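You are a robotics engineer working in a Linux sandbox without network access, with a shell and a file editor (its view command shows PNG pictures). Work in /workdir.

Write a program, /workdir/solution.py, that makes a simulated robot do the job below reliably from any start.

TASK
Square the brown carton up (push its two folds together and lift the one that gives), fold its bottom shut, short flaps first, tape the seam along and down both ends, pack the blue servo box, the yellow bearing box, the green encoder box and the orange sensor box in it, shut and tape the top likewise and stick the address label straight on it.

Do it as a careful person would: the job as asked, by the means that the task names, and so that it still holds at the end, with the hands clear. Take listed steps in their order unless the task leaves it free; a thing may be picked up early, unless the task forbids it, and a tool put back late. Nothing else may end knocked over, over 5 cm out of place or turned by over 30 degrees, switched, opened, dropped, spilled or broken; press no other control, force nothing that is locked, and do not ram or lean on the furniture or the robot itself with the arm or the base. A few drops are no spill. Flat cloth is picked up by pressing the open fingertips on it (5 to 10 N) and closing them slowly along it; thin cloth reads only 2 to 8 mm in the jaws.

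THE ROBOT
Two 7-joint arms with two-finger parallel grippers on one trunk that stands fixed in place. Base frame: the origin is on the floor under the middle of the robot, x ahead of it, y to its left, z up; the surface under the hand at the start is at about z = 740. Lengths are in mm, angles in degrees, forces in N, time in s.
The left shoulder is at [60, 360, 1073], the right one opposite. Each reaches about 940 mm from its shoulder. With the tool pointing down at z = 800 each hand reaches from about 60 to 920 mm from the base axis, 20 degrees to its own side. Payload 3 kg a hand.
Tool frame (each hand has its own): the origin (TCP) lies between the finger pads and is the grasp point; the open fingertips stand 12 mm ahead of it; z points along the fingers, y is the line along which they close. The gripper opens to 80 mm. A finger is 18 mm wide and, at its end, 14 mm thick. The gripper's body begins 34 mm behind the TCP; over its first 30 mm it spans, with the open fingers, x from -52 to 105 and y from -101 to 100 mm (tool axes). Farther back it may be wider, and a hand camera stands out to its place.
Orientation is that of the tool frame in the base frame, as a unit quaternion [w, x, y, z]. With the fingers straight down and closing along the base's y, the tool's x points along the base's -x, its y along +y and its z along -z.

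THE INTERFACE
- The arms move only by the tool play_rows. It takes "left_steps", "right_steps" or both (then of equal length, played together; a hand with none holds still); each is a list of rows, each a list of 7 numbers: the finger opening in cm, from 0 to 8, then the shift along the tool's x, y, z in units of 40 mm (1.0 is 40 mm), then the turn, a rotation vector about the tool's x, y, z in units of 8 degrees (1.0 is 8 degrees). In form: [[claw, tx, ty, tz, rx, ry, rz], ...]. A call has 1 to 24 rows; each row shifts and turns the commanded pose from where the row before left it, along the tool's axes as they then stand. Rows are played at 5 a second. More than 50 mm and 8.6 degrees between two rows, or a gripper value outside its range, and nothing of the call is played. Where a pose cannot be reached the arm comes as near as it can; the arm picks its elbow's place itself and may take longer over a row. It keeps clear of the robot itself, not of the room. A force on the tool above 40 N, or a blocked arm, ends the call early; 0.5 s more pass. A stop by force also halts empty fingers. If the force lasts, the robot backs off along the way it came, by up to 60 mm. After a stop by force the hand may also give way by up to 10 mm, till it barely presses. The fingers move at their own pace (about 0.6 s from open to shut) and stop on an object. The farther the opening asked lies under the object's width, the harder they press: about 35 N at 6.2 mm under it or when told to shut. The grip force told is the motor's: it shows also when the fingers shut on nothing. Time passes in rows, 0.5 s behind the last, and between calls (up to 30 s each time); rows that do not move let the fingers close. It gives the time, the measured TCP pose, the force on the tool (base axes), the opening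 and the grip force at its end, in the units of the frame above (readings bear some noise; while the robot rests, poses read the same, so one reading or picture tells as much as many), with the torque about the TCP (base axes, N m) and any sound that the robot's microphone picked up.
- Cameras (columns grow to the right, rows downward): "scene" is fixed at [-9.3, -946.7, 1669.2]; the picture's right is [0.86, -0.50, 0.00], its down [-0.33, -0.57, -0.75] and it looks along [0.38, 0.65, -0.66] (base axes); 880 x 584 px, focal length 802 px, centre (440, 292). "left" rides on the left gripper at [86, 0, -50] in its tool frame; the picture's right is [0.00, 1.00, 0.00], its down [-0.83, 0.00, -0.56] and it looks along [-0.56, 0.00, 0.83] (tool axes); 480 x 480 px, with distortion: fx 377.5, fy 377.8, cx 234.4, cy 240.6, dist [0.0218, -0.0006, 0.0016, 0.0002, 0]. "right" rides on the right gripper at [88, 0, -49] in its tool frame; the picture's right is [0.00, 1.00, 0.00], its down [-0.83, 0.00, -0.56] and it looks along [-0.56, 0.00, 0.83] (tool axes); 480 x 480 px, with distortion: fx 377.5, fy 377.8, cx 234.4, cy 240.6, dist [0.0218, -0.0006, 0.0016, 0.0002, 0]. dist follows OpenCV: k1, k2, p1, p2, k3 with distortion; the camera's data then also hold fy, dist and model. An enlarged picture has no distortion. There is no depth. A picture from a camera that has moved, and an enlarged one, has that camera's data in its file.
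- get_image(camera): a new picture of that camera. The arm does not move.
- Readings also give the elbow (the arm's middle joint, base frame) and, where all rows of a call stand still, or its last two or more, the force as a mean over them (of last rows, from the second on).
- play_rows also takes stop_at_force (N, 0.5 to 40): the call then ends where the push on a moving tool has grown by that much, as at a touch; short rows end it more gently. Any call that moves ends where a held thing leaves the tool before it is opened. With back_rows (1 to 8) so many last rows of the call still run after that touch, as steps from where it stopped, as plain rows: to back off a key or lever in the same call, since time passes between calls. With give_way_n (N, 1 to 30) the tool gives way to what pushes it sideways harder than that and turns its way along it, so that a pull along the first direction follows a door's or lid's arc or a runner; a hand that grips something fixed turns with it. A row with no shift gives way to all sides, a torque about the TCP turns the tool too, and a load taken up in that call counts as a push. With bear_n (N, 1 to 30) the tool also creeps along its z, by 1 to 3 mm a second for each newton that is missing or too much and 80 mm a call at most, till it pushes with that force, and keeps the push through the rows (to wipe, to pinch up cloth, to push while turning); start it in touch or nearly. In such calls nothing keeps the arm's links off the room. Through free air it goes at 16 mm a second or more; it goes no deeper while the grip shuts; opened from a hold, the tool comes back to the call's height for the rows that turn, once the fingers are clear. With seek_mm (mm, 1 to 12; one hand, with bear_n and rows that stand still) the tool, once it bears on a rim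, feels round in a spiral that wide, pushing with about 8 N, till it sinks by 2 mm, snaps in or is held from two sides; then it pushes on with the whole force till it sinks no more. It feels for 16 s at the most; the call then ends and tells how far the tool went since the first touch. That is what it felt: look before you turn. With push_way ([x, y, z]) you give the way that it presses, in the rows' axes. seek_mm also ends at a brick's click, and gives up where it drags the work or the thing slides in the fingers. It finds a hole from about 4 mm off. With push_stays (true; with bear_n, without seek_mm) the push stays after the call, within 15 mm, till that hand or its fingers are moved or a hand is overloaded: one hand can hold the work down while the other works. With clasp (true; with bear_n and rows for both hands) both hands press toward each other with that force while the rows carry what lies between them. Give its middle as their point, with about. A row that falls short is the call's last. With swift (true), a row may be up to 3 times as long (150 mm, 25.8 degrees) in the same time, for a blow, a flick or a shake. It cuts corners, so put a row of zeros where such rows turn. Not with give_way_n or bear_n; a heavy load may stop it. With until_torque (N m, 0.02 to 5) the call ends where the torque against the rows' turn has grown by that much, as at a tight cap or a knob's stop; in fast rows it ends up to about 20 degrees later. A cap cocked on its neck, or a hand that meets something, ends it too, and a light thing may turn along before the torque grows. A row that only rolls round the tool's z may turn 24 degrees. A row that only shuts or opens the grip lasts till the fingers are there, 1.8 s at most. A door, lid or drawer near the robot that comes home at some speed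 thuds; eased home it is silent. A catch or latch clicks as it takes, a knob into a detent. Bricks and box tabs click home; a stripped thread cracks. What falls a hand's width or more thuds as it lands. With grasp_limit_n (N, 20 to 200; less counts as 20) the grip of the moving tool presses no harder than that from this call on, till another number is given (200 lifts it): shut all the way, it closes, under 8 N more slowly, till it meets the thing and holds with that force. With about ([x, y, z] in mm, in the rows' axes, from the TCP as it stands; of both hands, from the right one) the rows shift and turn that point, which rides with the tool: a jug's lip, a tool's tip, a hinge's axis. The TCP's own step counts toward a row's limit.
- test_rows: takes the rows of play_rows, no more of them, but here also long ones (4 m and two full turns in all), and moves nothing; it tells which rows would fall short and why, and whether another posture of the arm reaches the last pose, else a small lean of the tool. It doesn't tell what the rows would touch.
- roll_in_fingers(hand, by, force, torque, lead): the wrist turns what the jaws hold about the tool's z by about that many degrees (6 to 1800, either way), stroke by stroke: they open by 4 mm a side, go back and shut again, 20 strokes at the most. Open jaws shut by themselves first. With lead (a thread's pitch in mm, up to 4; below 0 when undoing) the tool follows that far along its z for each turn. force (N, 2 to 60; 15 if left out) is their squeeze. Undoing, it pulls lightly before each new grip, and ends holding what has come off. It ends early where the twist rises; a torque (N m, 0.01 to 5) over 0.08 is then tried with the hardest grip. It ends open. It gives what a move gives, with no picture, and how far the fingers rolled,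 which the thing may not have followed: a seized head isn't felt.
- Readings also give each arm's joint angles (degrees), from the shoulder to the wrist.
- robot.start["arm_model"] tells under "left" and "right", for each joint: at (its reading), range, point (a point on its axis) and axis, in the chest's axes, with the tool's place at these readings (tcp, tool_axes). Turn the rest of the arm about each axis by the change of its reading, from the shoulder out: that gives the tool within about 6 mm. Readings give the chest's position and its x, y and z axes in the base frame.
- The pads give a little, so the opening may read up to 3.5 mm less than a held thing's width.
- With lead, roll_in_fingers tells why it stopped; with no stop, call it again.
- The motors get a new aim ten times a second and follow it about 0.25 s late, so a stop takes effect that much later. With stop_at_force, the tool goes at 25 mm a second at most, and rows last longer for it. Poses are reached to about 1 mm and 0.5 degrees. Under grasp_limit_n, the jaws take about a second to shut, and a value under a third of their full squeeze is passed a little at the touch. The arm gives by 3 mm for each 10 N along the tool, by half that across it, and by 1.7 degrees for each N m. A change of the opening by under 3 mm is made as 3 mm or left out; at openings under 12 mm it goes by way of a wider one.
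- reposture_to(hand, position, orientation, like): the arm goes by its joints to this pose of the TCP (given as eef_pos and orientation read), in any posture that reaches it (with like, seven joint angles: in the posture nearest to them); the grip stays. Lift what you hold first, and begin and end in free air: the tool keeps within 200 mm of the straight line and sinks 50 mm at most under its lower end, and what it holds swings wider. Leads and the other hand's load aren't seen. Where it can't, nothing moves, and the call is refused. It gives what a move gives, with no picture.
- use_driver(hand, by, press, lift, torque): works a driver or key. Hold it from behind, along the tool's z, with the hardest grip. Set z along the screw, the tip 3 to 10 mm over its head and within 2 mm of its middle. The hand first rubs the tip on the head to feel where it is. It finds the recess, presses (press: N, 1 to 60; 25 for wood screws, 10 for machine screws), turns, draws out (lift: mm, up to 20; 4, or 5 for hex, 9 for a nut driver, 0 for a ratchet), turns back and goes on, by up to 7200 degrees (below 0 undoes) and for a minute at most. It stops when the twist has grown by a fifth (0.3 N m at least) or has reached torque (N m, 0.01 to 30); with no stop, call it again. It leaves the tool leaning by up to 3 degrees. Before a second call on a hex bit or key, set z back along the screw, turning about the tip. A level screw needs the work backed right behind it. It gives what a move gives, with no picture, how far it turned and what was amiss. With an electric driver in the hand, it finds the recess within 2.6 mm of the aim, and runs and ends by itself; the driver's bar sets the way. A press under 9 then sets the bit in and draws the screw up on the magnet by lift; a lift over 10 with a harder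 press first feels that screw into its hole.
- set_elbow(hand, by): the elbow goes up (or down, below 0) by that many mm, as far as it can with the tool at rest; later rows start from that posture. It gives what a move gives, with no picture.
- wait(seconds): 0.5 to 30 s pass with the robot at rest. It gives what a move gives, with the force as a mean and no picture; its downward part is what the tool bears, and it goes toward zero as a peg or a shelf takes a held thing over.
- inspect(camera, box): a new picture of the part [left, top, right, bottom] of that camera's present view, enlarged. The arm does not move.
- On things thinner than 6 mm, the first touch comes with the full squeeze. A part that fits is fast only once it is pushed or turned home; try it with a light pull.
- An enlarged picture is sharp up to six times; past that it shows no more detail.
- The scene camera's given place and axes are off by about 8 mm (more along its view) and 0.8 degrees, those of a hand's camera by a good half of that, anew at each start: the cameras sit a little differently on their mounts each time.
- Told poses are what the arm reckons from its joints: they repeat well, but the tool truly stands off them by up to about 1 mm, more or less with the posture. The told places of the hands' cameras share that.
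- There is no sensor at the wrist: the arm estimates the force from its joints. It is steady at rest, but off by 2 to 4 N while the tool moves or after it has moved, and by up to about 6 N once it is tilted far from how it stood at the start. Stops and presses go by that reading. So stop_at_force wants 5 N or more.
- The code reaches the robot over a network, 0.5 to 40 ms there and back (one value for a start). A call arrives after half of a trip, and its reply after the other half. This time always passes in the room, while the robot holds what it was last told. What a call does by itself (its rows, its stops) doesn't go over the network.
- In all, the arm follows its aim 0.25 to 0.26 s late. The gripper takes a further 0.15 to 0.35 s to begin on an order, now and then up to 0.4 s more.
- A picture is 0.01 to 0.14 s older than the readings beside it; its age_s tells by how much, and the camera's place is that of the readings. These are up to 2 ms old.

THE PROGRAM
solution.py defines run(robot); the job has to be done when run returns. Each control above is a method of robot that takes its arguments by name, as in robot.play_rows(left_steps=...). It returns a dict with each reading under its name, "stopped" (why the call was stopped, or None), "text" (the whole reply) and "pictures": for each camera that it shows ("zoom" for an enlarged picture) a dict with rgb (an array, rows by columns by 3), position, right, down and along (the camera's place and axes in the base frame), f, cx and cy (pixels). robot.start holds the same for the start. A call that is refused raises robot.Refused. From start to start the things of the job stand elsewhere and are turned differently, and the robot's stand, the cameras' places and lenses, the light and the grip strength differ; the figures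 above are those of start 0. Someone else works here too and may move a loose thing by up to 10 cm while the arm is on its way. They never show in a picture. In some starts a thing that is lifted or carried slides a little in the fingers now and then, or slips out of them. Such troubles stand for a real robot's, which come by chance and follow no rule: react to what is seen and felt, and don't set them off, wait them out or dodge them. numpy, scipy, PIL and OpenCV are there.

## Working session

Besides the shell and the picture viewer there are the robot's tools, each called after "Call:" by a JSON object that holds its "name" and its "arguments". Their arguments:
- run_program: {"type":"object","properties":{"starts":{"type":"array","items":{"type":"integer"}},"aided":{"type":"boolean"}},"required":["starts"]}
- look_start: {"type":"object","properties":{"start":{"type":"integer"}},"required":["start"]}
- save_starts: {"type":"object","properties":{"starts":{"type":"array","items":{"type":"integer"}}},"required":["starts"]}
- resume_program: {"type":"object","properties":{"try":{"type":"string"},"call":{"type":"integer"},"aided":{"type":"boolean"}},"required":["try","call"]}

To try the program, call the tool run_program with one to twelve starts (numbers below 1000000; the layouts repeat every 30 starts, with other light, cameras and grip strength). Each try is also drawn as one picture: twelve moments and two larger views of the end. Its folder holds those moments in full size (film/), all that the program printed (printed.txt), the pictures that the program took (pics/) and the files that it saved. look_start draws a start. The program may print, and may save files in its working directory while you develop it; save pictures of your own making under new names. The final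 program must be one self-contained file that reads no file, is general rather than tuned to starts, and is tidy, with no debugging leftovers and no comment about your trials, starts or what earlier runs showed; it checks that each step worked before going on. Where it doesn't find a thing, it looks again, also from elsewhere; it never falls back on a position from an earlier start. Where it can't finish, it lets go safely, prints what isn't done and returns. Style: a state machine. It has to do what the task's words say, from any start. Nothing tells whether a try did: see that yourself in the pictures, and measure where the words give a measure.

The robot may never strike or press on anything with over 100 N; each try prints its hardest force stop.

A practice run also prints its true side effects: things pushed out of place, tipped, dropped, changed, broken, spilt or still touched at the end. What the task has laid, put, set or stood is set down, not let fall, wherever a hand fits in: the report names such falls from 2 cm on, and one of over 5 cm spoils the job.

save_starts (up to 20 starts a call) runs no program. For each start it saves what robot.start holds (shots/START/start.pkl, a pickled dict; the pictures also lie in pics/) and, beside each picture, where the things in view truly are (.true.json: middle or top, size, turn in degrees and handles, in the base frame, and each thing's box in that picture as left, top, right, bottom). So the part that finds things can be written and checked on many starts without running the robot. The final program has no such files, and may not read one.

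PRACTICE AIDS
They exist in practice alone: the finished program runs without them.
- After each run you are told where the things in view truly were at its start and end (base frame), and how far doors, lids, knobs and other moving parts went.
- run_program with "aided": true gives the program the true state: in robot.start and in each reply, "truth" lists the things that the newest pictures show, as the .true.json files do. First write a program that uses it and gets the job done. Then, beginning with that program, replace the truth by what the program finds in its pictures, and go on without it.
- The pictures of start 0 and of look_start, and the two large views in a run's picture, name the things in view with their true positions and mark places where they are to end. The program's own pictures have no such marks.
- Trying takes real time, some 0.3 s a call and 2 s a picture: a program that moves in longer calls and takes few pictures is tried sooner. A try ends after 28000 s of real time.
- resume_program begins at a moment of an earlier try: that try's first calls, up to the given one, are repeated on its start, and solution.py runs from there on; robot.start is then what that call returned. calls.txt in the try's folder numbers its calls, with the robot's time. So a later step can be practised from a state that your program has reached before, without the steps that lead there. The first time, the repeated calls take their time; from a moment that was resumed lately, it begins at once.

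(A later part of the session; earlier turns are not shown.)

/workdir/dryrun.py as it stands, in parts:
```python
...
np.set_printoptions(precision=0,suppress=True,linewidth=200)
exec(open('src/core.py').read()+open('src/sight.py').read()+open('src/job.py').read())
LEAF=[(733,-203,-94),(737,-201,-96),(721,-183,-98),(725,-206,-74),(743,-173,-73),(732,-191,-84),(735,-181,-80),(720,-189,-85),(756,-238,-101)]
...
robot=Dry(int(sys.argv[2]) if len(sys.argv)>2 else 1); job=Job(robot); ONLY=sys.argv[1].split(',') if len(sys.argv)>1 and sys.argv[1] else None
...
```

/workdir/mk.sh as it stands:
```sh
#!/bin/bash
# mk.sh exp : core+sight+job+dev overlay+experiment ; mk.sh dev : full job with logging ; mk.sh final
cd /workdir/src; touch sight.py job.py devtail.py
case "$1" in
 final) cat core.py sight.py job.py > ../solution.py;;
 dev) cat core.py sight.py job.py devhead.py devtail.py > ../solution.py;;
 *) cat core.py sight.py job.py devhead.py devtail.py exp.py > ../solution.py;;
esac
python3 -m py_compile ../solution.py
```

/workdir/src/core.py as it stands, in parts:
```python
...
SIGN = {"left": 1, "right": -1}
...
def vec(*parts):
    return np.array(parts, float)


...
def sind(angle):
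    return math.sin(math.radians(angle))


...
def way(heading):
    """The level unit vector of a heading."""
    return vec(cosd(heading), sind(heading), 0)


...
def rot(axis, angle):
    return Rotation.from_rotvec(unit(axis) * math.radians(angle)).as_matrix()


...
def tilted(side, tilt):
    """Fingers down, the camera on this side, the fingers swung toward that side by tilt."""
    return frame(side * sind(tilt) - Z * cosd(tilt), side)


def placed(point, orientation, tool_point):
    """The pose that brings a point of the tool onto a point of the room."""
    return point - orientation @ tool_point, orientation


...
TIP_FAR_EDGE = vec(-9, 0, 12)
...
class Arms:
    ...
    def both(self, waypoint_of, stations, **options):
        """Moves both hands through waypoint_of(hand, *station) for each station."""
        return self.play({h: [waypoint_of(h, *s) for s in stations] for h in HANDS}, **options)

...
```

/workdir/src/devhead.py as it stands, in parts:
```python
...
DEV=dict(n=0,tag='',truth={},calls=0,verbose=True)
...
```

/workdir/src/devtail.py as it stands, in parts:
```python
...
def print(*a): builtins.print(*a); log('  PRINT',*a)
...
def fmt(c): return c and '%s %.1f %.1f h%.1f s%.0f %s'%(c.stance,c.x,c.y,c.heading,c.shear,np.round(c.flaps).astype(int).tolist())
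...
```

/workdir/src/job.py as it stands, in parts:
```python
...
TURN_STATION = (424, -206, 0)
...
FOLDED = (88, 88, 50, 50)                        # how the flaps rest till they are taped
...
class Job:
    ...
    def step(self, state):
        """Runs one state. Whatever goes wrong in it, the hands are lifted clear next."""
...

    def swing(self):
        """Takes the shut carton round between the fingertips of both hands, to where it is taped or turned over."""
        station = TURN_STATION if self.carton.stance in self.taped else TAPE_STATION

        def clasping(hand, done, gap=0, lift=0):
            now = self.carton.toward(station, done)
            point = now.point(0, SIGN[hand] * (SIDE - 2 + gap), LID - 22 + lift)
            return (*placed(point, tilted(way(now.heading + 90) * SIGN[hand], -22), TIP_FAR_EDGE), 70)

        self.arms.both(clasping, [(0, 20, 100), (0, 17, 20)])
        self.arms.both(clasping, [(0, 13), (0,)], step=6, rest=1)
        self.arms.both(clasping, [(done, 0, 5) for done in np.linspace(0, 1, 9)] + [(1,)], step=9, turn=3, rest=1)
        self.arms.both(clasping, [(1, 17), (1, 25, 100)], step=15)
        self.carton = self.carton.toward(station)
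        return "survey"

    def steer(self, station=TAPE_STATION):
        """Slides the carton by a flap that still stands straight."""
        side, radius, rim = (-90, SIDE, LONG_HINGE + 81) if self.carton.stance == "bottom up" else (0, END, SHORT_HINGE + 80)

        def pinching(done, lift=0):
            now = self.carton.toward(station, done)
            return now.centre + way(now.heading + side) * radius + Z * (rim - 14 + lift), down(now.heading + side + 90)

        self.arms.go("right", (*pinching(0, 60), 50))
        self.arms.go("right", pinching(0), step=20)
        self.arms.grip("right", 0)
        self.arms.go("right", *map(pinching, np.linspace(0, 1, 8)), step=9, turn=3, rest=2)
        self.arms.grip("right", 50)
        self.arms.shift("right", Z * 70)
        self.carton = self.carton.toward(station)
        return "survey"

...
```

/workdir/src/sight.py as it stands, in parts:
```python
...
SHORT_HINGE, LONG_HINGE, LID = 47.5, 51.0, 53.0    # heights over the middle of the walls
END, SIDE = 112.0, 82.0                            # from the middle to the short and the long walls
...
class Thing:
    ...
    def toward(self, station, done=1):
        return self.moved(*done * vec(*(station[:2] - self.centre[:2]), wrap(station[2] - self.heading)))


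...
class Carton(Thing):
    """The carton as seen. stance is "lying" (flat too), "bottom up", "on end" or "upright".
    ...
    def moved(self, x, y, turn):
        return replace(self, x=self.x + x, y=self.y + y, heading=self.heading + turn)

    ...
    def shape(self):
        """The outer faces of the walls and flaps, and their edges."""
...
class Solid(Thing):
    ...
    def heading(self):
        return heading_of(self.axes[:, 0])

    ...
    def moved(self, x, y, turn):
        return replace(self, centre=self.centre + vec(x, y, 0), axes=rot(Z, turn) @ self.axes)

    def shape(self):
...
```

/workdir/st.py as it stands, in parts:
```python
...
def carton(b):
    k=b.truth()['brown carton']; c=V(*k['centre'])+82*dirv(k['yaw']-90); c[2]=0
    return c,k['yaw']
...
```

```bash
cd /workdir; grep -E "==|CARTON|GUN|FALLEN|SEAT|PRINT|TAPE|return_gun|recover|rise|swing:1049|swing:1050|stopped|\?\?" runs/100_start144/log.txt | cut -c1-170 | sed -n 4,130p
```

```text
  PRINT look_for_gun
== #3 look_for_gun t=378 call 24 cpu 15
  GUN v12 [ 377.2 -541.4  769. ] h0.6 tilt 0 0.76 | true None
  SEAT v14 238.0 False
== #4 tape t=414 call 44 cpu 19
  SEAT v15 155.5 0.367
  PRINT tape: the gun has slid in the fingers
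== #5 recover t=428 call 50 cpu 19
431.3 rise:197 r [ 549 -112 1150] e [ 0.3 -0.  -0.5] F [-1.6 -1.3 -0.9] op 21.8 q [-30, 22, 41, 102, 55, 102, 48]
432.9 recover:815 Gl [ 366 -257  930] e [ 1.3 -2.  10.5] F [0.  0.6 5.1] op 66.2 gf 0.0 q [70, 33, -6, 90, -5, 58, 106]
435.1 rise:197 l [ 365 -258 1040] e [-0.2 -0.4 -0.4] F [ 0.1  0.3 -1.7] op 66.7 q [70, 28, -6, 84, -5, 70, 106]
438.4 recover:818 l [ 365  150 1040] e [ 0.  -0.1  0.4] F [ 0.7 -0.1  0. ] op 66.7 q [56, -32, -18, 154, -21, 57, 90]
442.0 recover:819 Sl [ 400  560 1120] e [-0.2 -0.3  0.6] F [ 0.   0.9 -1.5] op 66.7 q [-30, -29, -1, 140, 0, 69, -30]
== #6 return_gun t=442 call 57 cpu 19
446.7 return_gun:1205 r [ 546 -540  964] e [0.2 0.6 0.5] F [-1.1  1.7 -1.1] op 21.8 q [-43, 38, 36, 88, -26, 112, -2]
449.0 return_gun:1206 r [ 546 -540  920] e [-0.3 -0.3  0.3] F [-1.8  0.4  1.4] op 21.8 q [-42, 42, 34, 89, -27, 108, -1]
451.7 return_gun:1208 r [ 437 -541  802] e [-0.5  0.1  0.7] F [ 0.1  0.6 -1.9] op 21.8 q [-66, 17, 34, 150, -33, 18, -2]
454.4 return_gun:1209 r [ 430 -541  770] e [ 0.6 -0.1  4.7] F [ 1.9 -1.  11.6] op 22.1 q [-52, 22, 13, 152, -52, -2, 10]
456.0 return_gun:1210 Gr [ 430 -541  770] e [0.2 0.  4.7] F [ 1.2 -1.7  2.2] op 42.0 gf 0.3 q [-52, 22, 13, 152, -52, -2, 10]
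458.2 return_gun:1212 r [ 468 -540 1040] e [-0.4  1.   0.6] F [-1.7 -0.8  1.1] op 42.0 q [-79, -8, 56, 126, -1, 77, -24]
== #7 survey t=458 call 63 cpu 19
  CARTON v17 seen bottom up 437.1 -199.5 h38.6 s90 [93, 93, 53, 50] 0.60 | true None | 5s
== #8 look_for_gun t=468 call 67 cpu 24
  GUN v19 [ 395.1 -540.7  769. ] h1.0 tilt 0 0.77 | true None
  SEAT v21 234.0 0.021
  ?? stopped in row 7 (right hand) the held thing left the tool; the commanded pose is now the measured one
  stopped: stopped in row 7 (right hand): the held thing left the tool; the commanded pose is now the measured one
  PRINT stopped in row 7 (right hand): the held thing left the tool; the commanded pose is now the measured one
== #9 recover t=499 call 86 cpu 28
501.5 recover:815 Gl [ 391   -4 1196] e [ 0.  -0.  -0.1] F [-0.4  1.9  0.5] op 79.7 gf 0.1 q [45, -20, 0, 126, 9, 62, -34]
504.3 recover:819 Sl [ 400  560 1120] e [-0.2  0.4  0.1] F [-0.8  0.9 -0.9] op 79.7 q [-30, -29, -1, 140, 0, 69, -30]
505.3 recover:815 Gr [ 495 -538  874] e [0.4 0.2 0.3] F [-2.   0.2  2.2] op 12.0 gf 0.0 q [-36, 16, 16, 127, -14, 59, -11]
508.2 rise:197 r [ 501 -538 1040] e [ 0.3  0.3 -0.9] F [-2.3  0.7  2.9] op 12.0 q [-35, 2, 16, 118, -8, 81, -17]
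509.8 recover:819 Sr [ 430 -520 1120] e [-0.4 -0.1 -0.5] F [0.2 1.6 2.4] op 12.0 q [-23, -27, 0, 139, 0, 69, -23]
== #10 survey t=510 call 92 cpu 28
  CARTON v23 seen bottom up 437.1 -199.5 h38.8 s90 [94, 94, 53, 50] 0.59 | true None | 6s
== #11 swing t=519 call 96 cpu 35
532.8 swing:1049 l [ 348 -126  910] e [-3.   1.3 -1.4] F [-7.9  7.2 -0.7] op 69.6 q [60, 12, -3, 136, -34, 14, 56]
532.8 swing:1049 r [ 502 -230  910] e [ 2.9 -1.8  1.4] F [ 8.  -5.9  2. ] op 69.8 q [6, 8, 6, 133, 18, 56, -146]
535.1 swing:1050 l [ 327 -112 1010] e [-0.4 -0.3 -0.5] F [ 1.4  2.2 -0.9] op 69.6 q [60, -3, 1, 138, -22, 26, 45]
535.1 swing:1050 r [ 523 -244 1010] e [ 0.7 -0.3  0.2] F [0.5 0.1 3.6] op 69.8 q [4, 1, 4, 124, 15, 72, -144]
== #12 survey t=535 call 102 cpu 35
  CARTON v25 seen bottom up 429.5 -171.1 h55.0 s90 [90, 90, 90, 90] 0.51 | true None | 2s
== #13 check_tape t=543 call 106 cpu 37
  TAPE v26 .....................
  TAPE v26 ........
  TAPE v27 .....................
  TAPE v27 ........
  PRINT check_tape: the tape falls short
== #14 survey t=550 call 113 cpu 37
  CARTON v29 seen bottom up 429.9 -171.5 h55.0 s90 [88, 90, 54, 54] 0.63 | true None | 7s
== #15 swing t=555 call 118 cpu 44
569.0 swing:1049 l [ 380 -129  910] e [-1.8  2.2 -1.2] F [-4.9 10.5 -0.6] op 69.6 q [25, 17, 28, 133, -39, 13, 37]
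569.0 swing:1049 r [ 500 -271  910] e [ 2.5 -2.7  1.7] F [ 7.4 -8.   2.8] op 69.8 q [6, 5, 0, 137, 23, 53, -141]
571.3 swing:1050 l [ 364 -110 1010] e [0.5 0.2 0.3] F [ 0.9  2.5 -1.7] op 69.6 q [16, -2, 42, 138, -4, 22, 11]
571.3 swing:1050 r [ 516 -290 1010] e [0.6 0.2 0.7] F [-2.7 -0.3  2.2] op 69.8 q [4, -3, -2, 130, 19, 68, -137]
== #16 survey t=571 call 124 cpu 44
  CARTON v31 seen bottom up 452.5 -189.1 h39.1 s90 [94, 94, 54, 49] 0.60 | true None | 7s
== #17 look_for_gun t=577 call 128 cpu 51
  GUN v33 [ 383.9 -567.   769. ] h-3.0 tilt 0 0.77 | true None
  GUN v35 [ 384.1 -566.9  769. ] h-3.1 tilt 0 0.74 | true None
== #18 take_gun t=606 call 141 cpu 57
  SEAT v37 233.5 0.000
== #19 tape t=624 call 151 cpu 58
  SEAT v38 245.0 0.028
  ?? heard rip
  ?? heard rip
  ?? heard rip
  ?? heard rip, rip
  ?? heard rip
  ?? heard rip
== #20 return_gun t=688 call 177 cpu 58
692.0 return_gun:1205 r [ 546 -540  964] e [-0.4  0.4  0.7] F [-2.4  1.4  0. ] op 21.8 q [-38, 36, 30, 88, -24, 111, -4]
694.3 return_gun:1206 r [ 546 -540  920] e [ 0.4 -0.   1.5] F [-1.4  2.   1.2] op 21.8 q [-38, 40, 28, 89, -24, 107, -3]
697.1 return_gun:1208 r [ 437 -541  802] e [-0.4 -0.   1.1] F [-1.1 -0.7 -2.7] op 21.8 q [-59, 16, 28, 151, -27, 17, -6]
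699.8 return_gun:1209 r [ 430 -541  770] e [-0.3 -1.   1.5] F [-0.8 -2.3 -2.3] op 21.8 q [-46, 22, 9, 154, -38, -4, 0]
700.9 return_gun:1210 Gr [ 430 -541  770] e [-0.2 -0.9  1.6] F [-0.9 -3.1  3. ] op 42.0 gf 0.1 q [-46, 22, 9, 154, -38, -4, 0]
703.0 return_gun:1212 r [ 468 -540 1040] e [-0.3  1.1  1.3] F [-1.1 -0.9  2.4] op 42.0 q [-66, -7, 44, 126, -4, 76, -22]
== #21 survey t=703 call 183 cpu 58
  CARTON v40 seen bottom up 455.0 -188.2 h39.5 s90 [90, 90, 90, 90] 0.52 | true None | 2s
== #22 check_tape t=712 call 187 cpu 60
  TAPE v41 #####################
  TAPE v41 ########
  TAPE v42 #####################
  TAPE v42 ########
== #23 recover t=719 call 194 cpu 60
721.9 recover:815 Gl [ 536  -59 1125] e [0.1 0.3 0.3] F [ 0.4  1.4 -1.2] op 79.7 gf 0.0 q [41, 11, -2, 98, 9, 67, -63]
724.6 recover:819 Sl [ 400  560 1120] e [-0.1  0.2 -0.1] F [0.  1.1 0.4] op 79.7 q [-30, -29, 0, 140, 0, 69, -30]
725.4 recover:815 Gr [ 374 -318 1125] e [-0.   0.1 -0.2] F [0.6 0.  2. ] op 79.9 gf 0.0 q [5, -46, -2, 152, 8, 73, -79]
727.5 recover:819 Sr [ 430 -520 1120] e [ 0.5 -0.5 -0.5] F [-0.6 -0.5  1.4] op 79.9 q [-23, -27, 0, 139, 0, 68, -23]
```

```bash
cd /workdir && cat > src/exp.py <<'EOF'
def swing2(self,station,tilt,op,lift):
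    def clasping(hand, done, gap=0, lift=0):
        now = self.carton.toward(station, done)
        point = now.point(0, SIGN[hand] * (SIDE - 2 + gap), LID - 22 + lift)
        return (*placed(point, tilted(way(now.heading + 90) * SIGN[hand], tilt), TIP_FAR_EDGE), op)
    self.arms.both(clasping, [(0, 20, 100), (0, 17, 20)])
    self.arms.both(clasping, [(0, 13), (0,)], step=6, rest=1)
    self.arms.both(clasping, [(done, 0, lift) for done in np.linspace(0, 1, 9)], step=9, turn=3, rest=1)
    cv2.imwrite('mid%d.png'%DEV['k'],self.arms.robot.get_image(camera='scene')['pictures']['scene']['rgb'][...,::-1])
    self.arms.both(clasping, [(1,)], step=9, turn=3, rest=1)
    self.arms.both(clasping, [(1, 17), (1, 25, 100)], step=15)
def experiment(job,state):
    job.carton=job.last_seen=Carton('bottom up',439,-199.5,39,90,FOLDED)
    job.step('calibrate'); job.step('survey')
    for tilt,op,lift in ((-22,70,5),(-32,70,5),(-42,70,5),(-42,70,0),(-22,0,5)):
        c=job.carton; d=30*np.sign((vec(445,-196,0)-c.centre)@way(c.heading)); g=c.moved(*(way(c.heading)*d)[:2],0)
        try: swing2(job,g.station,tilt,op,lift)
        except Trouble as t: print(t); job.step('recover')
        job.step('survey'); print(tilt,op,lift,'asked',d,'moved',(job.carton.centre-c.centre)@rot(Z,c.heading),job.carton.heading-c.heading)
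EOF
./mk.sh exp; for t in 32 42; do sed "s/SIGN\[hand\], -22), TIP_FAR_EDGE), 70)/SIGN[hand], -$t), TIP_FAR_EDGE), 70)/" src/job.py > /tmp/job_t.py; sed "s|open('src/job.py')|open('/tmp/job_t.py')|" dryrun.py > dryrun_t.py; FROM="
for st,c,tp in (('bottom up',(440,-200,40),1),('bottom up',(405,-229,40),0),('upright',(405,-229,40),0)):
    job.taped=[st]*tp; job.carton=Carton(st,*c,90,FOLDED); job.see_carton(); job.step('swing'); job.see_carton()
" timeout 100 python3 dryrun_t.py swing | grep swing: | cut -c1-120; done
```

```text
  swing:1047 l [ 369. -115.  927.] q [46, 12, 3, 136, -65, 0, 64] 
  swing:1047 r [ 511. -285.  927.] q [0, 8, 0, 130, 27, 66, -146] 
  swing:1048 l [ 380. -128.  907.] q [49, 17, -1, 131, -71, -1, 70] 
  swing:1048 r [ 500. -272.  907.] q [1, 9, 1, 133, 28, 62, -146] 
  swing:1049 l [ 424. -112.  907.] q [-18, 43, 63, 130, -49, 13, -13]  DRIFT
  swing:1049 r [ 424. -300.  907.] q [0, -10, 0, 158, 50, 44, -131] 
  swing:1050 l [ 424.  -87. 1007.] q [-38, 41, 86, 133, -40, 25, -19]  DRIFT
  swing:1050 r [ 424. -325. 1007.] q [-5, -24, -2, 155, 37, 59, -119] 
  swing:1047 l [ 334. -144.  927.] q [47, 13, 7, 134, -69, 4, 71] 
  swing:1047 r [ 476. -314.  927.] q [-2, 3, 0, 137, 25, 65, -149] 
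  swing:1048 l [ 345. -157.  907.] q [48, 18, 5, 129, -74, 3, 76] 
  swing:1048 r [ 465. -301.  907.] q [-2, 4, 1, 139, 27, 62, -149] 
  swing:1049 l [ 380. -128.  907.] q [45, 17, 4, 131, -74, 0, 71] 
  swing:1049 r [ 500. -272.  907.] q [0, 9, 3, 133, 28, 62, -146] 
  swing:1050 l [ 364. -109. 1007.] q [32, -1, 23, 143, -19, 7, 24] 
  swing:1050 r [ 516. -291. 1007.] q [-2, 2, 1, 126, 24, 76, -142] 
  swing:1047 l [ 334. -144.  849.] q [69, 26, -16, 121, -111, -4, 119] lim=0
  swing:1047 r [ 476. -314.  849.] q [-2, 14, 0, 137, 29, 55, -154] 
  swing:1048 l [ 345. -157.  829.] q [58, 30, -4, 118, -109, 0, 114] lim=0
  swing:1048 r [ 465. -301.  829.] q [-2, 15, 2, 139, 31, 52, -154] 
  swing:1049 l [ 380. -128.  829.] q [48, 30, 1, 118, -117, 0, 116] lim=3
  swing:1049 r [ 500. -272.  829.] q [0, 19, 4, 132, 31, 53, -151] 
  swing:1050 l [ 364. -109.  929.] q [47, 11, 2, 137, -66, -1, 65] lim=1
  swing:1050 r [ 516. -291.  929.] q [-2, 9, 2, 129, 26, 66, -146] 
  swing:1047 l [ 368. -114.  925.] q [-68, -30, 115, 141, -45, -28, 61] lim=5 DRIFT
  swing:1047 r [ 512. -286.  925.] q [-1, 13, -2, 125, 31, 75, -150] 
  swing:1048 l [ 379. -127.  905.] q [-73, -34, 121, 138, -44, -29, 62] lim=2 DRIFT
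  swing:1048 r [ 501. -273.  905.] q [0, 14, 0, 128, 33, 72, -150] 
  swing:1049 l [ 424. -111.  905.] q [-135, -33, 164, 113, -96, -33, 55] lim=0 ERR 55 DRIFT
  swing:1049 r [ 424. -301.  905.] q [-3, -6, -3, 156, 57, 52, -141] 
  swing:1050 l [ 424.  -86. 1005.] q [-136, -21, 164, 110, -115, -33, 75] lim=0 ERR 65 DRIFT
  swing:1050 r [ 424. -326. 1005.] q [-7, -21, -5, 154, 44, 65, -128] 
  swing:1047 l [ 333. -143.  925.] q [16, 17, 40, 130, -117, 13, 114] lim=5
  swing:1047 r [ 477. -315.  925.] q [-3, 9, -2, 131, 29, 75, -153] 
  swing:1048 l [ 344. -156.  905.] q [17, 23, 40, 126, -119, 16, 113] lim=3
  swing:1048 r [ 466. -302.  905.] q [-3, 9, -1, 134, 31, 71, -153] 
  swing:1049 l [ 379. -127.  905.] q [11, 23, 41, 126, -125, 13, 114] lim=4
  swing:1049 r [ 501. -273.  905.] q [-1, 14, 1, 128, 32, 72, -150] 
  swing:1050 l [ 363. -108. 1005.] q [9, 3, 39, 136, -90, 0, 87] lim=2
  swing:1050 r [ 517. -292. 1005.] q [-3, 7, 0, 121, 29, 85, -145] 
  swing:1047 l [ 333. -143.  846.] q [11, 33, 47, 128, -131, 25, 119] lim=0
  swing:1047 r [ 477. -315.  846.] q [-3, 19, -1, 131, 32, 66, -157] 
  swing:1048 l [ 344. -156.  826.] q [11, 39, 47, 125, -132, 28, 117] lim=0
  swing:1048 r [ 466. -302.  826.] q [-3, 20, 0, 133, 33, 63, -158] 
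  swing:1049 l [ 379. -127.  826.] q [5, 40, 47, 125, -136, 25, 116] lim=2
  swing:1049 r [ 501. -273.  826.] q [-2, 24, 2, 127, 34, 63, -155] 
  swing:1050 l [ 363. -108.  926.] q [-2, 19, 53, 132, -122, 13, 112] lim=1
  swing:1050 r [ 517. -292.  926.] q [-4, 14, 1, 124, 30, 76, -149] leaf=18
```

Call:
{"name": "resume_program", "arguments": {"try": "095_start144", "call": 145, "aided": false}}

```text
start 144: the program ran to its end; ended at 505 s after 86 calls; force stops 0; side effects: none; picture: runs/101_start144/film.png
truly, at the start (base frame, mm): blue servo box middle [416.0, 183.0, 769.0], turned -80.0 degrees; brown carton inside top [406.0, -133.0, 823.0], turned -100.0 degrees; yellow bearing box middle [432.0, 89.0, 763.0], turned -80.0 degrees; green encoder box middle [331.0, 169.0, 766.0], turned -80.0 degrees; orange sensor box middle [347.0, 75.0, 767.0], turned -80.0 degrees; address label middle [561.0, 134.0, 815.0], turned -101.0 degrees; brown carton front top flap middle [540.0, -156.0, 742.0], turned to 0.0 degrees (shut 90.0, open 0.0); brown carton left top flap middle [541.0, -125.0, 748.0], turned to 0.0 degrees (shut 90.0, open 0.0); brown carton back top flap middle [514.0, -313.0, 751.0], turned to 0.0 degrees (shut 90.0, open 0.0); carton leaflet middle [794.0, -182.0, 873.0], turned -88.0 degrees; brown carton right top flap middle [505.0, -342.0, 745.0], turned to -0.0 degrees (shut 90.0, open 0.0); brown carton left wall middle [455.0, -111.0, 748.0], turned to 2.0 degrees (shut 90.0, open 0.0); brown carton back wall middle [424.0, -298.0, 751.0], turned to 178.0 degrees (shut 90.0, open 0.0); brown carton right wall middle [419.0, -328.0, 745.0], turned to 2.0 degrees (shut 90.0, open 0.0); label feeder middle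 [605.0, 125.0, 777.0], turned -101.0 degrees; brown carton left bottom flap middle [369.0, -96.0, 748.0], turned to 0.0 degrees (shut 90.0, open 0.0)
truly, at the end (base frame, mm): brown carton middle [396.0, -132.0, 871.0], turned -147.0 degrees; blue servo box middle [416.0, 183.0, 769.0], turned -80.0 degrees; yellow bearing box middle [432.0, 89.0, 763.0], turned -80.0 degrees; green encoder box middle [331.0, 169.0, 766.0], turned -80.0 degrees; orange sensor box middle [347.0, 75.0, 767.0], turned -80.0 degrees; address label middle [561.0, 134.0, 815.0], turned -101.0 degrees; brown carton back bottom flap middle [462.0, -246.0, 948.0], turned to 51.4 degrees (shut 90.0, open 0.0); brown carton front bottom flap middle [413.0, -159.0, 948.0], turned to 51.1 degrees (shut 90.0, open 0.0); brown carton left bottom flap middle [496.0, -162.0, 918.0], turned to 89.7 degrees (shut 90.0, open 0.0); brown carton right bottom flap middle [379.0, -243.0, 917.0], turned to 91.7 degrees (shut 90.0, open 0.0); brown carton back wall middle [479.0, -273.0, 871.0], turned to 92.4 degrees (shut 90.0, open 0.0); brown carton right wall middle [344.0, -264.0, 871.0], turned to 87.6 degrees (shut 90.0, open 0.0); brown carton left wall middle [531.0, -142.0, 871.0], turned to 87.6 degrees (shut 90.0, open 0.0); brown carton back top flap middle [479.0, -272.0, 780.0], turned to 0.7 degrees (shut 90.0, open 0.0); brown carton front top flap middle [396.0, -133.0, 780.0], turned to 0.7 degrees (shut 90.0, open 0.0); red tape gun middle [465.0, -524.0, 769.0], turned 1.0 degrees
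truly, parts that move: brown carton front top flap turns from 90 (shut) to 0 (open) degrees: 0 at the start, 0 to 0.9 on the way, 0.7 at the end; brown carton left top flap turns from 90 (shut) to 0 (open) degrees: 0 at the start, 0 to 0 on the way, -0 at the end; brown carton back top flap turns from 90 (shut) to 0 (open) degrees: 0 at the start, 0 to 0.7 on the way, 0.7 at the end; brown carton right top flap turns from 90 (shut) to 0 (open) degrees: -0 at the start, -0 to -0 on the way, 0 at the end; brown carton left wall turns from 90 (shut) to 0 (open) degrees: 2 at the start, 2 to 88.8 on the way, 87.6 at the end; brown carton back wall turns from 90 (shut) to 0 (open) degrees: 178 at the start, 91.2 to 178 on the way, 92.4 at the end; brown carton right wall turns from 90 (shut) to 0 (open) degrees: 2 at the start, 2 to 88.8 on the way, 87.6 at the end; brown carton left bottom flap turns from 90 (shut) to 0 (open) degrees: 0 at the start, 0 to 89.8 on the way, 89.7 at the end
-22 70 5 asked 30.0 moved [-1.8 -0.5  0. ] -1.3392710002575825
-32 70 5 asked 30.0 moved [ 0.7 -0.5  0. ] -1.2589065003863666
-42 70 5 asked 30.0 moved [-0.6 -0.2  0. ] -1.2054674980681526
-42 70 0 asked 30.0 moved [-1.  -0.4  0. ] -1.299088750321971
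-22 0 5 asked 30.0 moved [-0.7 -0.1  0. ] -1.0981775006439491
```

```bash
cd /workdir && python3 - <<'EOF'
import cv2,glob,numpy as np
fs=sorted(glob.glob('runs/101_start144/mid*.png')); print(fs)
ims=[cv2.imread(f) for f in fs]
h,w=ims[0].shape[:2]
ims=[cv2.resize(i[int(h*.15):int(h*.8),int(w*.33):int(w*.8)],(520,480)) for i in ims]+[np.zeros((480,520,3),np.uint8)]
cv2.imwrite('m.png',np.vstack([np.hstack(ims[:3]),np.hstack(ims[3:6])]))
EOF
grep swing2 runs/101_start144/log.txt | cut -c1-130 | head -32
```

```text
['runs/101_start144/mid2.png', 'runs/101_start144/mid3.png', 'runs/101_start144/mid4.png', 'runs/101_start144/mid5.png', 'runs/101_start144/mid6.png']
385.8 swing2:1667 l [ 371 -113  930] e [-0.2 -0.5  0.2] F [0.7 2.6 0.3] op 69.8 q [46, 10, 9, 138, -15, 11, 18]
385.8 swing2:1667 r [ 507 -285  930] e [0.1 0.4 0.2] F [-2.2 -0.3  2.3] op 69.6 q [2, 3, 2, 136, 22, 55, -139]
387.9 swing2:1668 l [ 382 -126  910] e [-1.6  2.3 -1.8] F [-4.1  8.9 -0.1] op 69.8 q [47, 15, 8, 135, -18, 10, 19]
387.9 swing2:1668 r [ 496 -272  910] e [ 2.6 -2.9  1.5] F [ 4.5 -8.4  2.3] op 69.6 q [2, 4, 3, 138, 23, 52, -139]
390.4 swing2:1669 l [ 405 -108  915] e [-2.4  2.  -1.1] F [-6.1  9.8 -1. ] op 69.8 q [42, 14, 11, 136, -14, 10, 13]
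390.4 swing2:1669 r [ 520 -253  915] e [ 2.4 -2.8  1.1] F [  4.7 -10.6   3.6] op 69.6 q [3, 7, 4, 134, 23, 53, -137]
391.4 swing2:1671 l [ 405 -108  910] e [-1.5  2.1 -0.9] F [-4.6  9.7 -0.2] op 69.8 q [42, 14, 10, 136, -14, 9, 13]
391.4 swing2:1671 r [ 520 -253  910] e [ 2.7 -3.1  1.2] F [ 3.6 -9.3  3.5] op 69.6 q [3, 8, 4, 134, 23, 52, -137]
393.8 swing2:1672 l [ 390  -88 1010] e [-0.2  0.2  0.2] F [ 0.5  2.6 -0.5] op 69.8 q [38, -2, 16, 138, -1, 22, 3]
393.8 swing2:1672 r [ 535 -273 1010] e [-0.6  0.1 -0.2] F [ 0.  -0.7  0.4] op 69.6 q [2, 0, 2, 127, 20, 67, -134]
408.2 swing2:1667 l [ 371 -112  927] e [-0.1 -0.5  0.6] F [1.5 2.5 0.5] op 69.8 q [55, 12, -7, 139, -50, -4, 47]
408.2 swing2:1667 r [ 505 -289  927] e [-0.4 -0.2 -0.4] F [-3.4 -0.1  1.7] op 69.6 q [2, 7, -2, 132, 28, 64, -145]
410.3 swing2:1668 l [ 381 -125  907] e [-1.9  1.5 -1.2] F [-3.8  9.8 -0.8] op 69.8 q [59, 17, -11, 135, -52, -6, 50]
410.3 swing2:1668 r [ 494 -276  907] e [ 2.2 -3.7  1.4] F [ 3.7 -6.5  2.1] op 69.6 q [3, 8, -1, 135, 30, 61, -145]
412.8 swing2:1669 l [ 405 -107  912] e [-1.7  2.2 -1.4] F [-4.9 11.   0.1] op 69.8 q [47, 16, -1, 136, -49, -6, 43]
412.8 swing2:1669 r [ 518 -258  912] e [ 2.1 -3.5  1.2] F [ 3.9 -9.2  2.7] op 69.6 q [4, 10, 0, 130, 30, 62, -143]
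413.8 swing2:1671 l [ 405 -107  907] e [-1.7  2.3 -1.1] F [-3.8  9.9 -0.8] op 69.8 q [49, 17, -4, 136, -50, -7, 44]
413.8 swing2:1671 r [ 518 -258  907] e [ 2.  -3.2  0.9] F [ 3.6 -8.8  3.8] op 69.6 q [4, 11, 0, 130, 30, 61, -143]
416.2 swing2:1672 l [ 390  -87 1007] e [-0.5 -0.3  0.2] F [ 2.6  2.5 -1. ] op 69.8 q [14, -2, 40, 144, 6, 5, -4]
416.2 swing2:1672 r [ 533 -278 1007] e [-1.  -0.4  0.2] F [-2.1 -0.4  1.4] op 69.6 q [2, 3, -2, 124, 26, 75, -138]
434.6 swing2:1667 l [ 374 -110  925] e [ 0.4  0.  -0.5] F [2.2 3.5 0. ] op 69.8 q [-42, -48, 104, 134, 120, 28, -81]
434.6 swing2:1667 r [ 504 -291  925] e [ 0.3 -0.1  0.1] F [-1.8 -0.9  2.5] op 69.6 q [-1, 11, -2, 128, 33, 74, -149]
436.7 swing2:1668 l [ 384 -124  905] e [-1.4  2.1 -0.8] F [-3.4 11.9  0.1] op 69.8 q [-46, -51, 108, 131, 122, 30, -81]
436.7 swing2:1668 r [ 494 -278  905] e [ 2.7 -3.3  0.9] F [ 3.  -7.1  2.2] op 69.6 q [0, 12, -2, 130, 35, 70, -149]
439.2 swing2:1669 l [ 408 -106  910] e [-1.4  2.3 -0.2] F [-4.4 11.4 -0.5] op 69.8 q [-48, -51, 106, 132, 122, 33, -84]
439.2 swing2:1669 r [ 518 -260  910] e [ 2.3 -3.3  1.1] F [ 3.1 -8.4  1.6] op 69.6 q [0, 15, 0, 125, 35, 71, -147]
440.2 swing2:1671 l [ 408 -106  905] e [-1.4  2.6  0.1] F [-3.4 11.7  0.7] op 69.8 q [-49, -51, 107, 132, 122, 33, -84]
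440.2 swing2:1671 r [ 518 -260  905] e [ 1.9 -3.3  1.1] F [ 3.8 -8.9  2.4] op 69.6 q [0, 15, 0, 126, 35, 70, -147]
442.6 swing2:1672 l [ 393  -86 1005] e [0.2 1.  0. ] F [1.8 3.6 0.2] op 69.8 q [-33, -40, 89, 138, 102, 28, -73]
442.6 swing2:1672 r [ 533 -280 1005] e [ 0.2 -0.2  0.1] F [-2.  -1.9  3. ] op 69.6 q [-2, 8, -1, 120, 32, 83, -142]
462.9 swing2:1667 l [ 375 -109  925] e [-0.6 -0.2  0.1] F [1.4 3.9 0. ] op 69.8 q [10, 27, 58, 141, 49, -31, -54]
462.9 swing2:1667 r [ 502 -293  925] e [0.  0.2 0.2] F [-1.   0.1  3.2] op 69.6 q [1, 11, -4, 129, 34, 73, -148]
```

View /workdir/m.png

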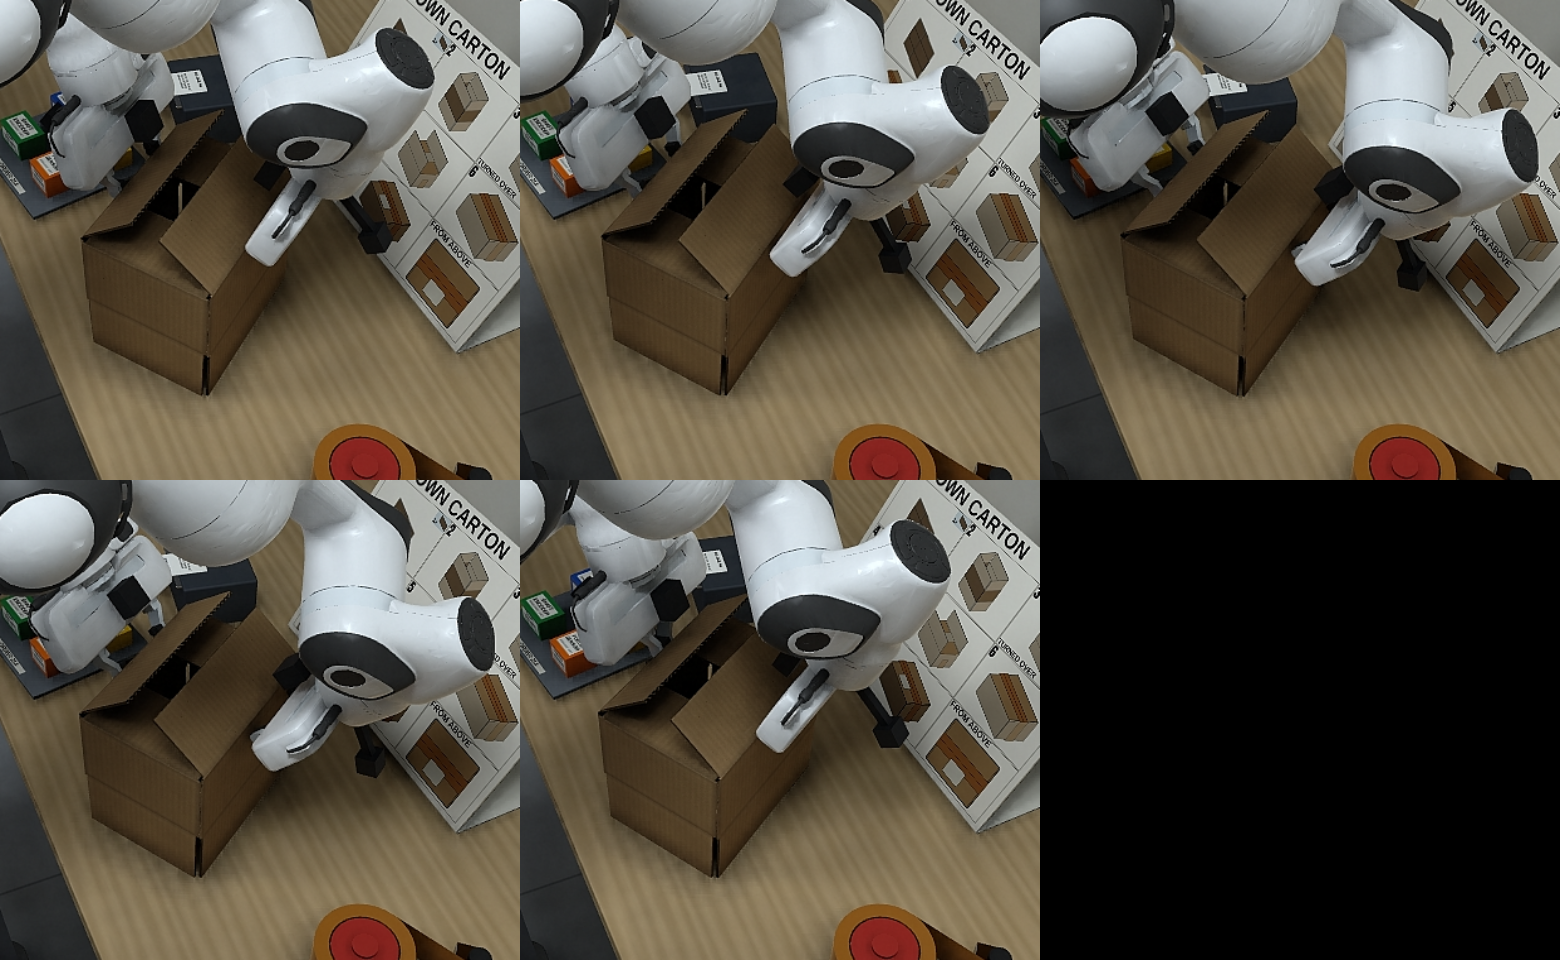

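```bash
cd /workdir && python3 - <<'EOF'
j=open('src/job.py').read()
a=j.index('    def swing(self):'); b=j.index('    def steer(self')
j=j[:a]+'''    def swing(self):
        """Slides the shut carton round between the fingertips of both hands, to where it is taped or turned over.

        They can turn it and push it sideways, but not along its seam: that takes a detour at another heading.
        """
        station, other = (TURN_STATION, TAPE_STATION) if self.carton.stance in self.taped else (TAPE_STATION, TURN_STATION)
        start, goal = self.carton, self.carton.toward(station)
        ahead, stops = (goal.centre - start.centre) @ way(goal.heading), [start, goal]
        if abs(ahead) > 20:
            turned = replace(start, heading=other[2])
            aside = turned.moved(*way(other[2] + 90) * np.clip(ahead / sind(station[2] - other[2]), -70, 70))
            stops[1:1] = [turned, aside, replace(aside, heading=goal.heading)]
        path = [(a.toward(b.station, done),) for a, b in zip(stops, stops[1:]) for done in np.linspace(0, 1, 9)]

        def clasping(hand, now, gap=0, lift=0):
            point = now.point(0, SIGN[hand] * (SIDE - 0.5 + gap), LID - 22 + lift)
            return (*placed(point, tilted(way(now.heading + 90) * SIGN[hand], -22), TIP_FAR_EDGE), 70)

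        self.arms.both(clasping, [(start, 18, 100), (start, 15, 20)])
        self.arms.both(clasping, [(start, 11), (start,)], step=6)
        self.arms.both(clasping, path, step=9, turn=3, rest=1)
        self.arms.both(clasping, [(goal, 15), (goal, 23, 100)], step=15)
        self.carton = goal
        return "survey"

'''+j[b:]
open('src/job.py','w').write(j)
EOF
cat > src/exp.py <<'EOF'
def experiment(job,state):
    global TAPE_STATION
    job.carton=job.last_seen=Carton('bottom up',439,-199.5,39,90,FOLDED)
    job.step('calibrate'); job.step('survey'); old=TAPE_STATION
    for st in ((407,-228,40),old,(468,-176,40),old,(452,-190,40)):
        TAPE_STATION=st; job.step('swing'); nxt=job.step('survey'); print(st,fmt(job.carton),nxt)
    TAPE_STATION=old
    st=nxt
    while st!='spread_long_flaps' and DEV['k']<40: st=job.step(st)
    job.step('recover')
EOF
./mk.sh exp; FROM="
for st,c,tp in (('bottom up',(440,-200,40),1),('bottom up',(460,-185,40),1),('bottom up',(395,-235,40),0),('upright',(395,-235,30),0),('upright',(480,-170,50),0)):
    job.taped=[st]*tp; job.carton=Carton(st,*c,90,FOLDED); job.see_carton(); job.step('swing'); job.see_carton()
" timeout 100 python3 dryrun.py swing | grep -E "swing" | cut -c1-120
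```

```text
== swing t=7
  swing:1056 l [ 370. -116.  930.] q [45, 10, 10, 137, -18, 11, 22] 
  swing:1056 r [ 510. -284.  930.] q [1, 4, 3, 135, 21, 56, -140] 
  swing:1057 l [ 379. -128.  910.] q [47, 15, 8, 134, -21, 10, 24] 
  swing:1057 r [ 501. -272.  910.] q [2, 5, 4, 137, 23, 53, -140] 
  swing:1058 l [ 424. -112.  910.] q [5, 23, 45, 130, -3, 18, -42] 
  swing:1058 r [ 424. -300.  910.] q [1, -12, 3, 160, 39, 37, -119] 
  swing:1059 l [ 424.  -89. 1010.] q [-13, 6, 62, 130, 17, 31, -55]  DRIFT
  swing:1059 r [ 424. -323. 1010.] q [-4, -27, 1, 156, 28, 55, -110] 
== swing t=26
  swing:1056 l [ 390. -101.  930.] q [43, 10, 10, 138, -14, 11, 16] 
  swing:1056 r [ 530. -269.  930.] q [2, 7, 3, 131, 21, 57, -139] 
  swing:1057 l [ 399. -113.  910.] q [44, 15, 8, 135, -17, 9, 18] 
  swing:1057 r [ 521. -257.  910.] q [3, 8, 4, 133, 22, 53, -139] 
  swing:1058 l [ 424. -112.  910.] q [14, 20, 37, 129, 8, 18, -50] 
  swing:1058 r [ 424. -300.  910.] q [2, -12, 3, 160, 39, 37, -119] 
  swing:1059 l [ 424.  -89. 1010.] q [4, 4, 45, 130, 21, 32, -58] 
  swing:1059 r [ 424. -323. 1010.] q [-4, -27, 1, 156, 28, 55, -110] 
== swing t=52
  swing:1056 l [ 325. -151.  930.] q [52, 11, 9, 135, -25, 13, 34] 
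  swing:1056 r [ 465. -319.  930.] q [-3, -3, 3, 144, 20, 56, -144] 
  swing:1057 l [ 334. -163.  910.] q [53, 16, 7, 132, -28, 12, 36] 
  swing:1057 r [ 456. -307.  910.] q [-2, -2, 3, 146, 22, 52, -144] 
  swing:1058 l [ 379. -128.  910.] q [42, 15, 13, 134, -26, 10, 28] 
  swing:1058 r [ 501. -272.  910.] q [2, 5, 4, 137, 22, 53, -140] lim=8
  swing:1059 l [ 365. -110. 1010.] q [37, -1, 20, 137, -6, 22, 12] 
  swing:1059 r [ 515. -290. 1010.] q [0, -3, 2, 130, 19, 68, -137] 
== swing t=79
  swing:1056 l [ 340. -140.  851.] q [59, 22, 0, 136, -7, 0, 7] 
  swing:1056 r [ 450. -330.  851.] q [-2, 5, 2, 149, 29, 41, -145] 
  swing:1057 l [ 348. -153.  831.] q [60, 26, 0, 132, -7, -1, 6] 
  swing:1057 r [ 442. -317.  831.] q [-2, 8, 3, 150, 32, 37, -146] 
  swing:1058 l [ 379. -128.  831.] q [68, 26, -9, 133, 11, -1, 0] 
  swing:1058 r [ 501. -272.  831.] q [1, 16, 5, 138, 25, 42, -145] 
  swing:1059 l [ 365. -110.  931.] q [81, 9, -23, 140, 2, 10, 7] 
  swing:1059 r [ 515. -290.  931.] q [0, 4, 3, 134, 21, 57, -141] 
== swing t=106
  swing:1056 l [ 396. -100.  851.] q [53, 22, -4, 134, -39, 4, 49] 
  swing:1056 r [ 564. -240.  851.] q [4, 22, 5, 122, 19, 52, -145] leaf=-4
  swing:1057 l [ 408. -109.  831.] q [54, 26, -5, 130, -39, 2, 49] 
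  swing:1057 r [ 552. -231.  831.] q [4, 23, 6, 124, 19, 48, -145] leaf=-10
  swing:1058 l [ 379. -128.  831.] q [51, 26, 1, 131, -39, 1, 41] feed=12
  swing:1058 r [ 501. -272.  831.] q [0, 16, 7, 138, 25, 42, -144] leaf=-3
  swing:1059 l [ 365. -110.  931.] q [37, 9, 18, 139, -22, 11, 25] 
  swing:1059 r [ 515. -290.  931.] q [-2, 4, 5, 134, 21, 57, -140] 
```

Call:
{"name": "resume_program", "arguments": {"try": "095_start144", "call": 145, "aided": false}}

```text
start 144: the program ran to its end; ended at 780 s after 195 calls; force stops 0; side effects: none; picture: runs/102_start144/film.png
truly, at the start (base frame, mm): blue servo box middle [416.0, 183.0, 769.0], turned -80.0 degrees; brown carton inside top [406.0, -133.0, 823.0], turned -100.0 degrees; yellow bearing box middle [432.0, 89.0, 763.0], turned -80.0 degrees; green encoder box middle [331.0, 169.0, 766.0], turned -80.0 degrees; orange sensor box middle [347.0, 75.0, 767.0], turned -80.0 degrees; address label middle [561.0, 134.0, 815.0], turned -101.0 degrees; brown carton front top flap middle [540.0, -156.0, 742.0], turned to 0.0 degrees (shut 90.0, open 0.0); brown carton left top flap middle [541.0, -125.0, 748.0], turned to 0.0 degrees (shut 90.0, open 0.0); brown carton back top flap middle [514.0, -313.0, 751.0], turned to 0.0 degrees (shut 90.0, open 0.0); carton leaflet middle [794.0, -182.0, 873.0], turned -88.0 degrees; brown carton right top flap middle [505.0, -342.0, 745.0], turned to -0.0 degrees (shut 90.0, open 0.0); brown carton left wall middle [455.0, -111.0, 748.0], turned to 2.0 degrees (shut 90.0, open 0.0); brown carton back wall middle [424.0, -298.0, 751.0], turned to 178.0 degrees (shut 90.0, open 0.0); brown carton right wall middle [419.0, -328.0, 745.0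], turned to 2.0 degrees (shut 90.0, open 0.0); label feeder middle [605.0, 125.0, 777.0], turned -101.0 degrees; brown carton left bottom flap middle [369.0, -96.0, 748.0], turned to 0.0 degrees (shut 90.0, open 0.0)
truly, at the end (base frame, mm): brown carton middle [440.0, -124.0, 792.0], turned -2.0 degrees; blue servo box middle [416.0, 183.0, 769.0], turned -80.0 degrees; yellow bearing box middle [432.0, 89.0, 763.0], turned -80.0 degrees; green encoder box middle [331.0, 169.0, 766.0], turned -80.0 degrees; orange sensor box middle [347.0, 75.0, 767.0], turned -80.0 degrees; address label middle [561.0, 134.0, 815.0], turned -101.0 degrees; brown carton back top flap middle [441.0, -287.0, 884.0], turned to 0.5 degrees (shut 90.0, open 0.0); red tape gun middle [466.0, -524.0, 769.0], turned 1.0 degrees; green hose plug middle [406.0, 492.0, 756.0], turned 0.0 degrees; blue hose plug middle [365.0, 492.0, 756.0], turned 0.0 degrees; red hose plug middle [447.0, 492.0, 756.0], turned 0.0 degrees; brown carton back wall middle [441.0, -287.0, 792.0], turned to 92.3 degrees (shut 90.0, open 0.0); hose board middle [380.0, 720.0, 744.0], turned -90.0 degrees; brown carton left top flap middle [329.0, -202.0, 880.0], turned to 0.0 degrees (shut 90.0, open 0.0); brown carton right top flap middle [552.0, -209.0, 880.0], turned to 0.9 degrees (shut 90.0, open 0.0); air test panel middle [563.0, 720.0, 761.0], turned -90.0 degrees
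truly, parts that move: brown carton front top flap turns from 90 (shut) to 0 (open) degrees: 0 at the start, -0.1 to 1.2 on the way, 0.5 at the end; brown carton left top flap turns from 90 (shut) to 0 (open) degrees: 0 at the start, 0 to 0 on the way, 0 at the end; brown carton back top flap turns from 90 (shut) to 0 (open) degrees: 0 at the start, -0.1 to 0.6 on the way, 0.5 at the end; brown carton right top flap turns from 90 (shut) to 0 (open) degrees: -0 at the start, -0 to 0.9 on the way, 0.9 at the end; brown carton left wall turns from 90 (shut) to 0 (open) degrees: 2 at the start, 2 to 88.8 on the way, 87.7 at the end; brown carton back wall turns from 90 (shut) to 0 (open) degrees: 178 at the start, 91.2 to 178 on the way, 92.3 at the end; brown carton right wall turns from 90 (shut) to 0 (open) degrees: 2 at the start, 2 to 88.8 on the way, 87.7 at the end; brown carton left bottom flap turns from 90 (shut) to 0 (open) degrees: 0 at the start, 0 to 90.2 on the way, 89.9 at the end
(407, -228, 40) bottom up 407.5 -227.5 h38.8 s90 [93, 90, 52, 52] look_for_gun
(440, -200, 40) bottom up 440.5 -199.5 h38.8 s90 [88, 88, 51, 51] look_for_gun
(468, -176, 40) bottom up 474.2 -172.4 h39.1 s90 [88, 88, 51, 51] look_for_gun
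(440, -200, 40) bottom up 442.6 -198.0 h38.9 s90 [88, 88, 51, 51] look_for_gun
(452, -190, 40) bottom up 443.4 -197.1 h38.9 s90 [88, 88, 51, 51] look_for_gun
```

```bash
cd /workdir; grep -E "==|CARTON|SEAT|PRINT|TAPE|stopped|\?\?" runs/102_start144/log.txt | grep -v rip | cut -c1-130 | tail -26; timeout 300 python3 dryrun.py | tail -5; ./mk.sh final; cp solution.py old/final_103.py; python3 -m pyflakes solution.py 2>/dev/null; awk 'length>130' solution.py | wc -l; wc -l solution.py
```

```text
== #12 survey t=520 call 78 cpu 48
  CARTON v20 seen bottom up 443.4 -197.1 h38.9 s90 [88, 88, 51, 51] 0.58 | true None | 7s
  PRINT (452, -190, 40) bottom up 443.4 -197.1 h38.9 s90 [88, 88, 51, 51] look_for_gun
== #13 look_for_gun t=528 call 82 cpu 56
== #14 take_gun t=543 call 89 cpu 58
== #15 tape t=562 call 99 cpu 59
== #16 return_gun t=626 call 125 cpu 60
== #17 survey t=641 call 131 cpu 60
  CARTON v27 seen bottom up 444.9 -195.6 h39.5 s90 [90, 90, 90, 90] 0.54 | true None | 2s
== #18 check_tape t=650 call 135 cpu 62
  TAPE v28 #####################
  TAPE v28 ########
  TAPE v29 #####################
  TAPE v29 ########
== #19 survey t=657 call 142 cpu 62
  CARTON v31 seen bottom up 445.3 -195.6 h39.3 s90 [90, 90, 90, 90] 0.54 | true None | 2s
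== #20 swing t=662 call 147 cpu 64
== #21 survey t=680 call 154 cpu 64
  CARTON v33 seen bottom up 428.1 -206.6 h-2.4 s90 [90, 90, 90, 90] 0.56 | true None | 2s
== #22 stand_upright t=687 call 158 cpu 66
== #23 survey t=715 call 169 cpu 66
  CARTON v35 seen on end 415.1 -203.4 h-1.0 s90 [0, 0, 0, 0] 0.63 | true None | 1s
== #24 stand_upright t=726 call 173 cpu 67
== #25 survey t=753 call 184 cpu 67
  CARTON v37 seen upright 437.1 -208.3 h-0.7 s90 [0, 2, 0, 2] 0.58 | true None | 5s
== #26 recover t=765 call 188 cpu 73
== check_label t=939
The carton is packed, taped and labelled.
== recover t=947
== withdraw t=953
t=956
1
1514 solution.py
```

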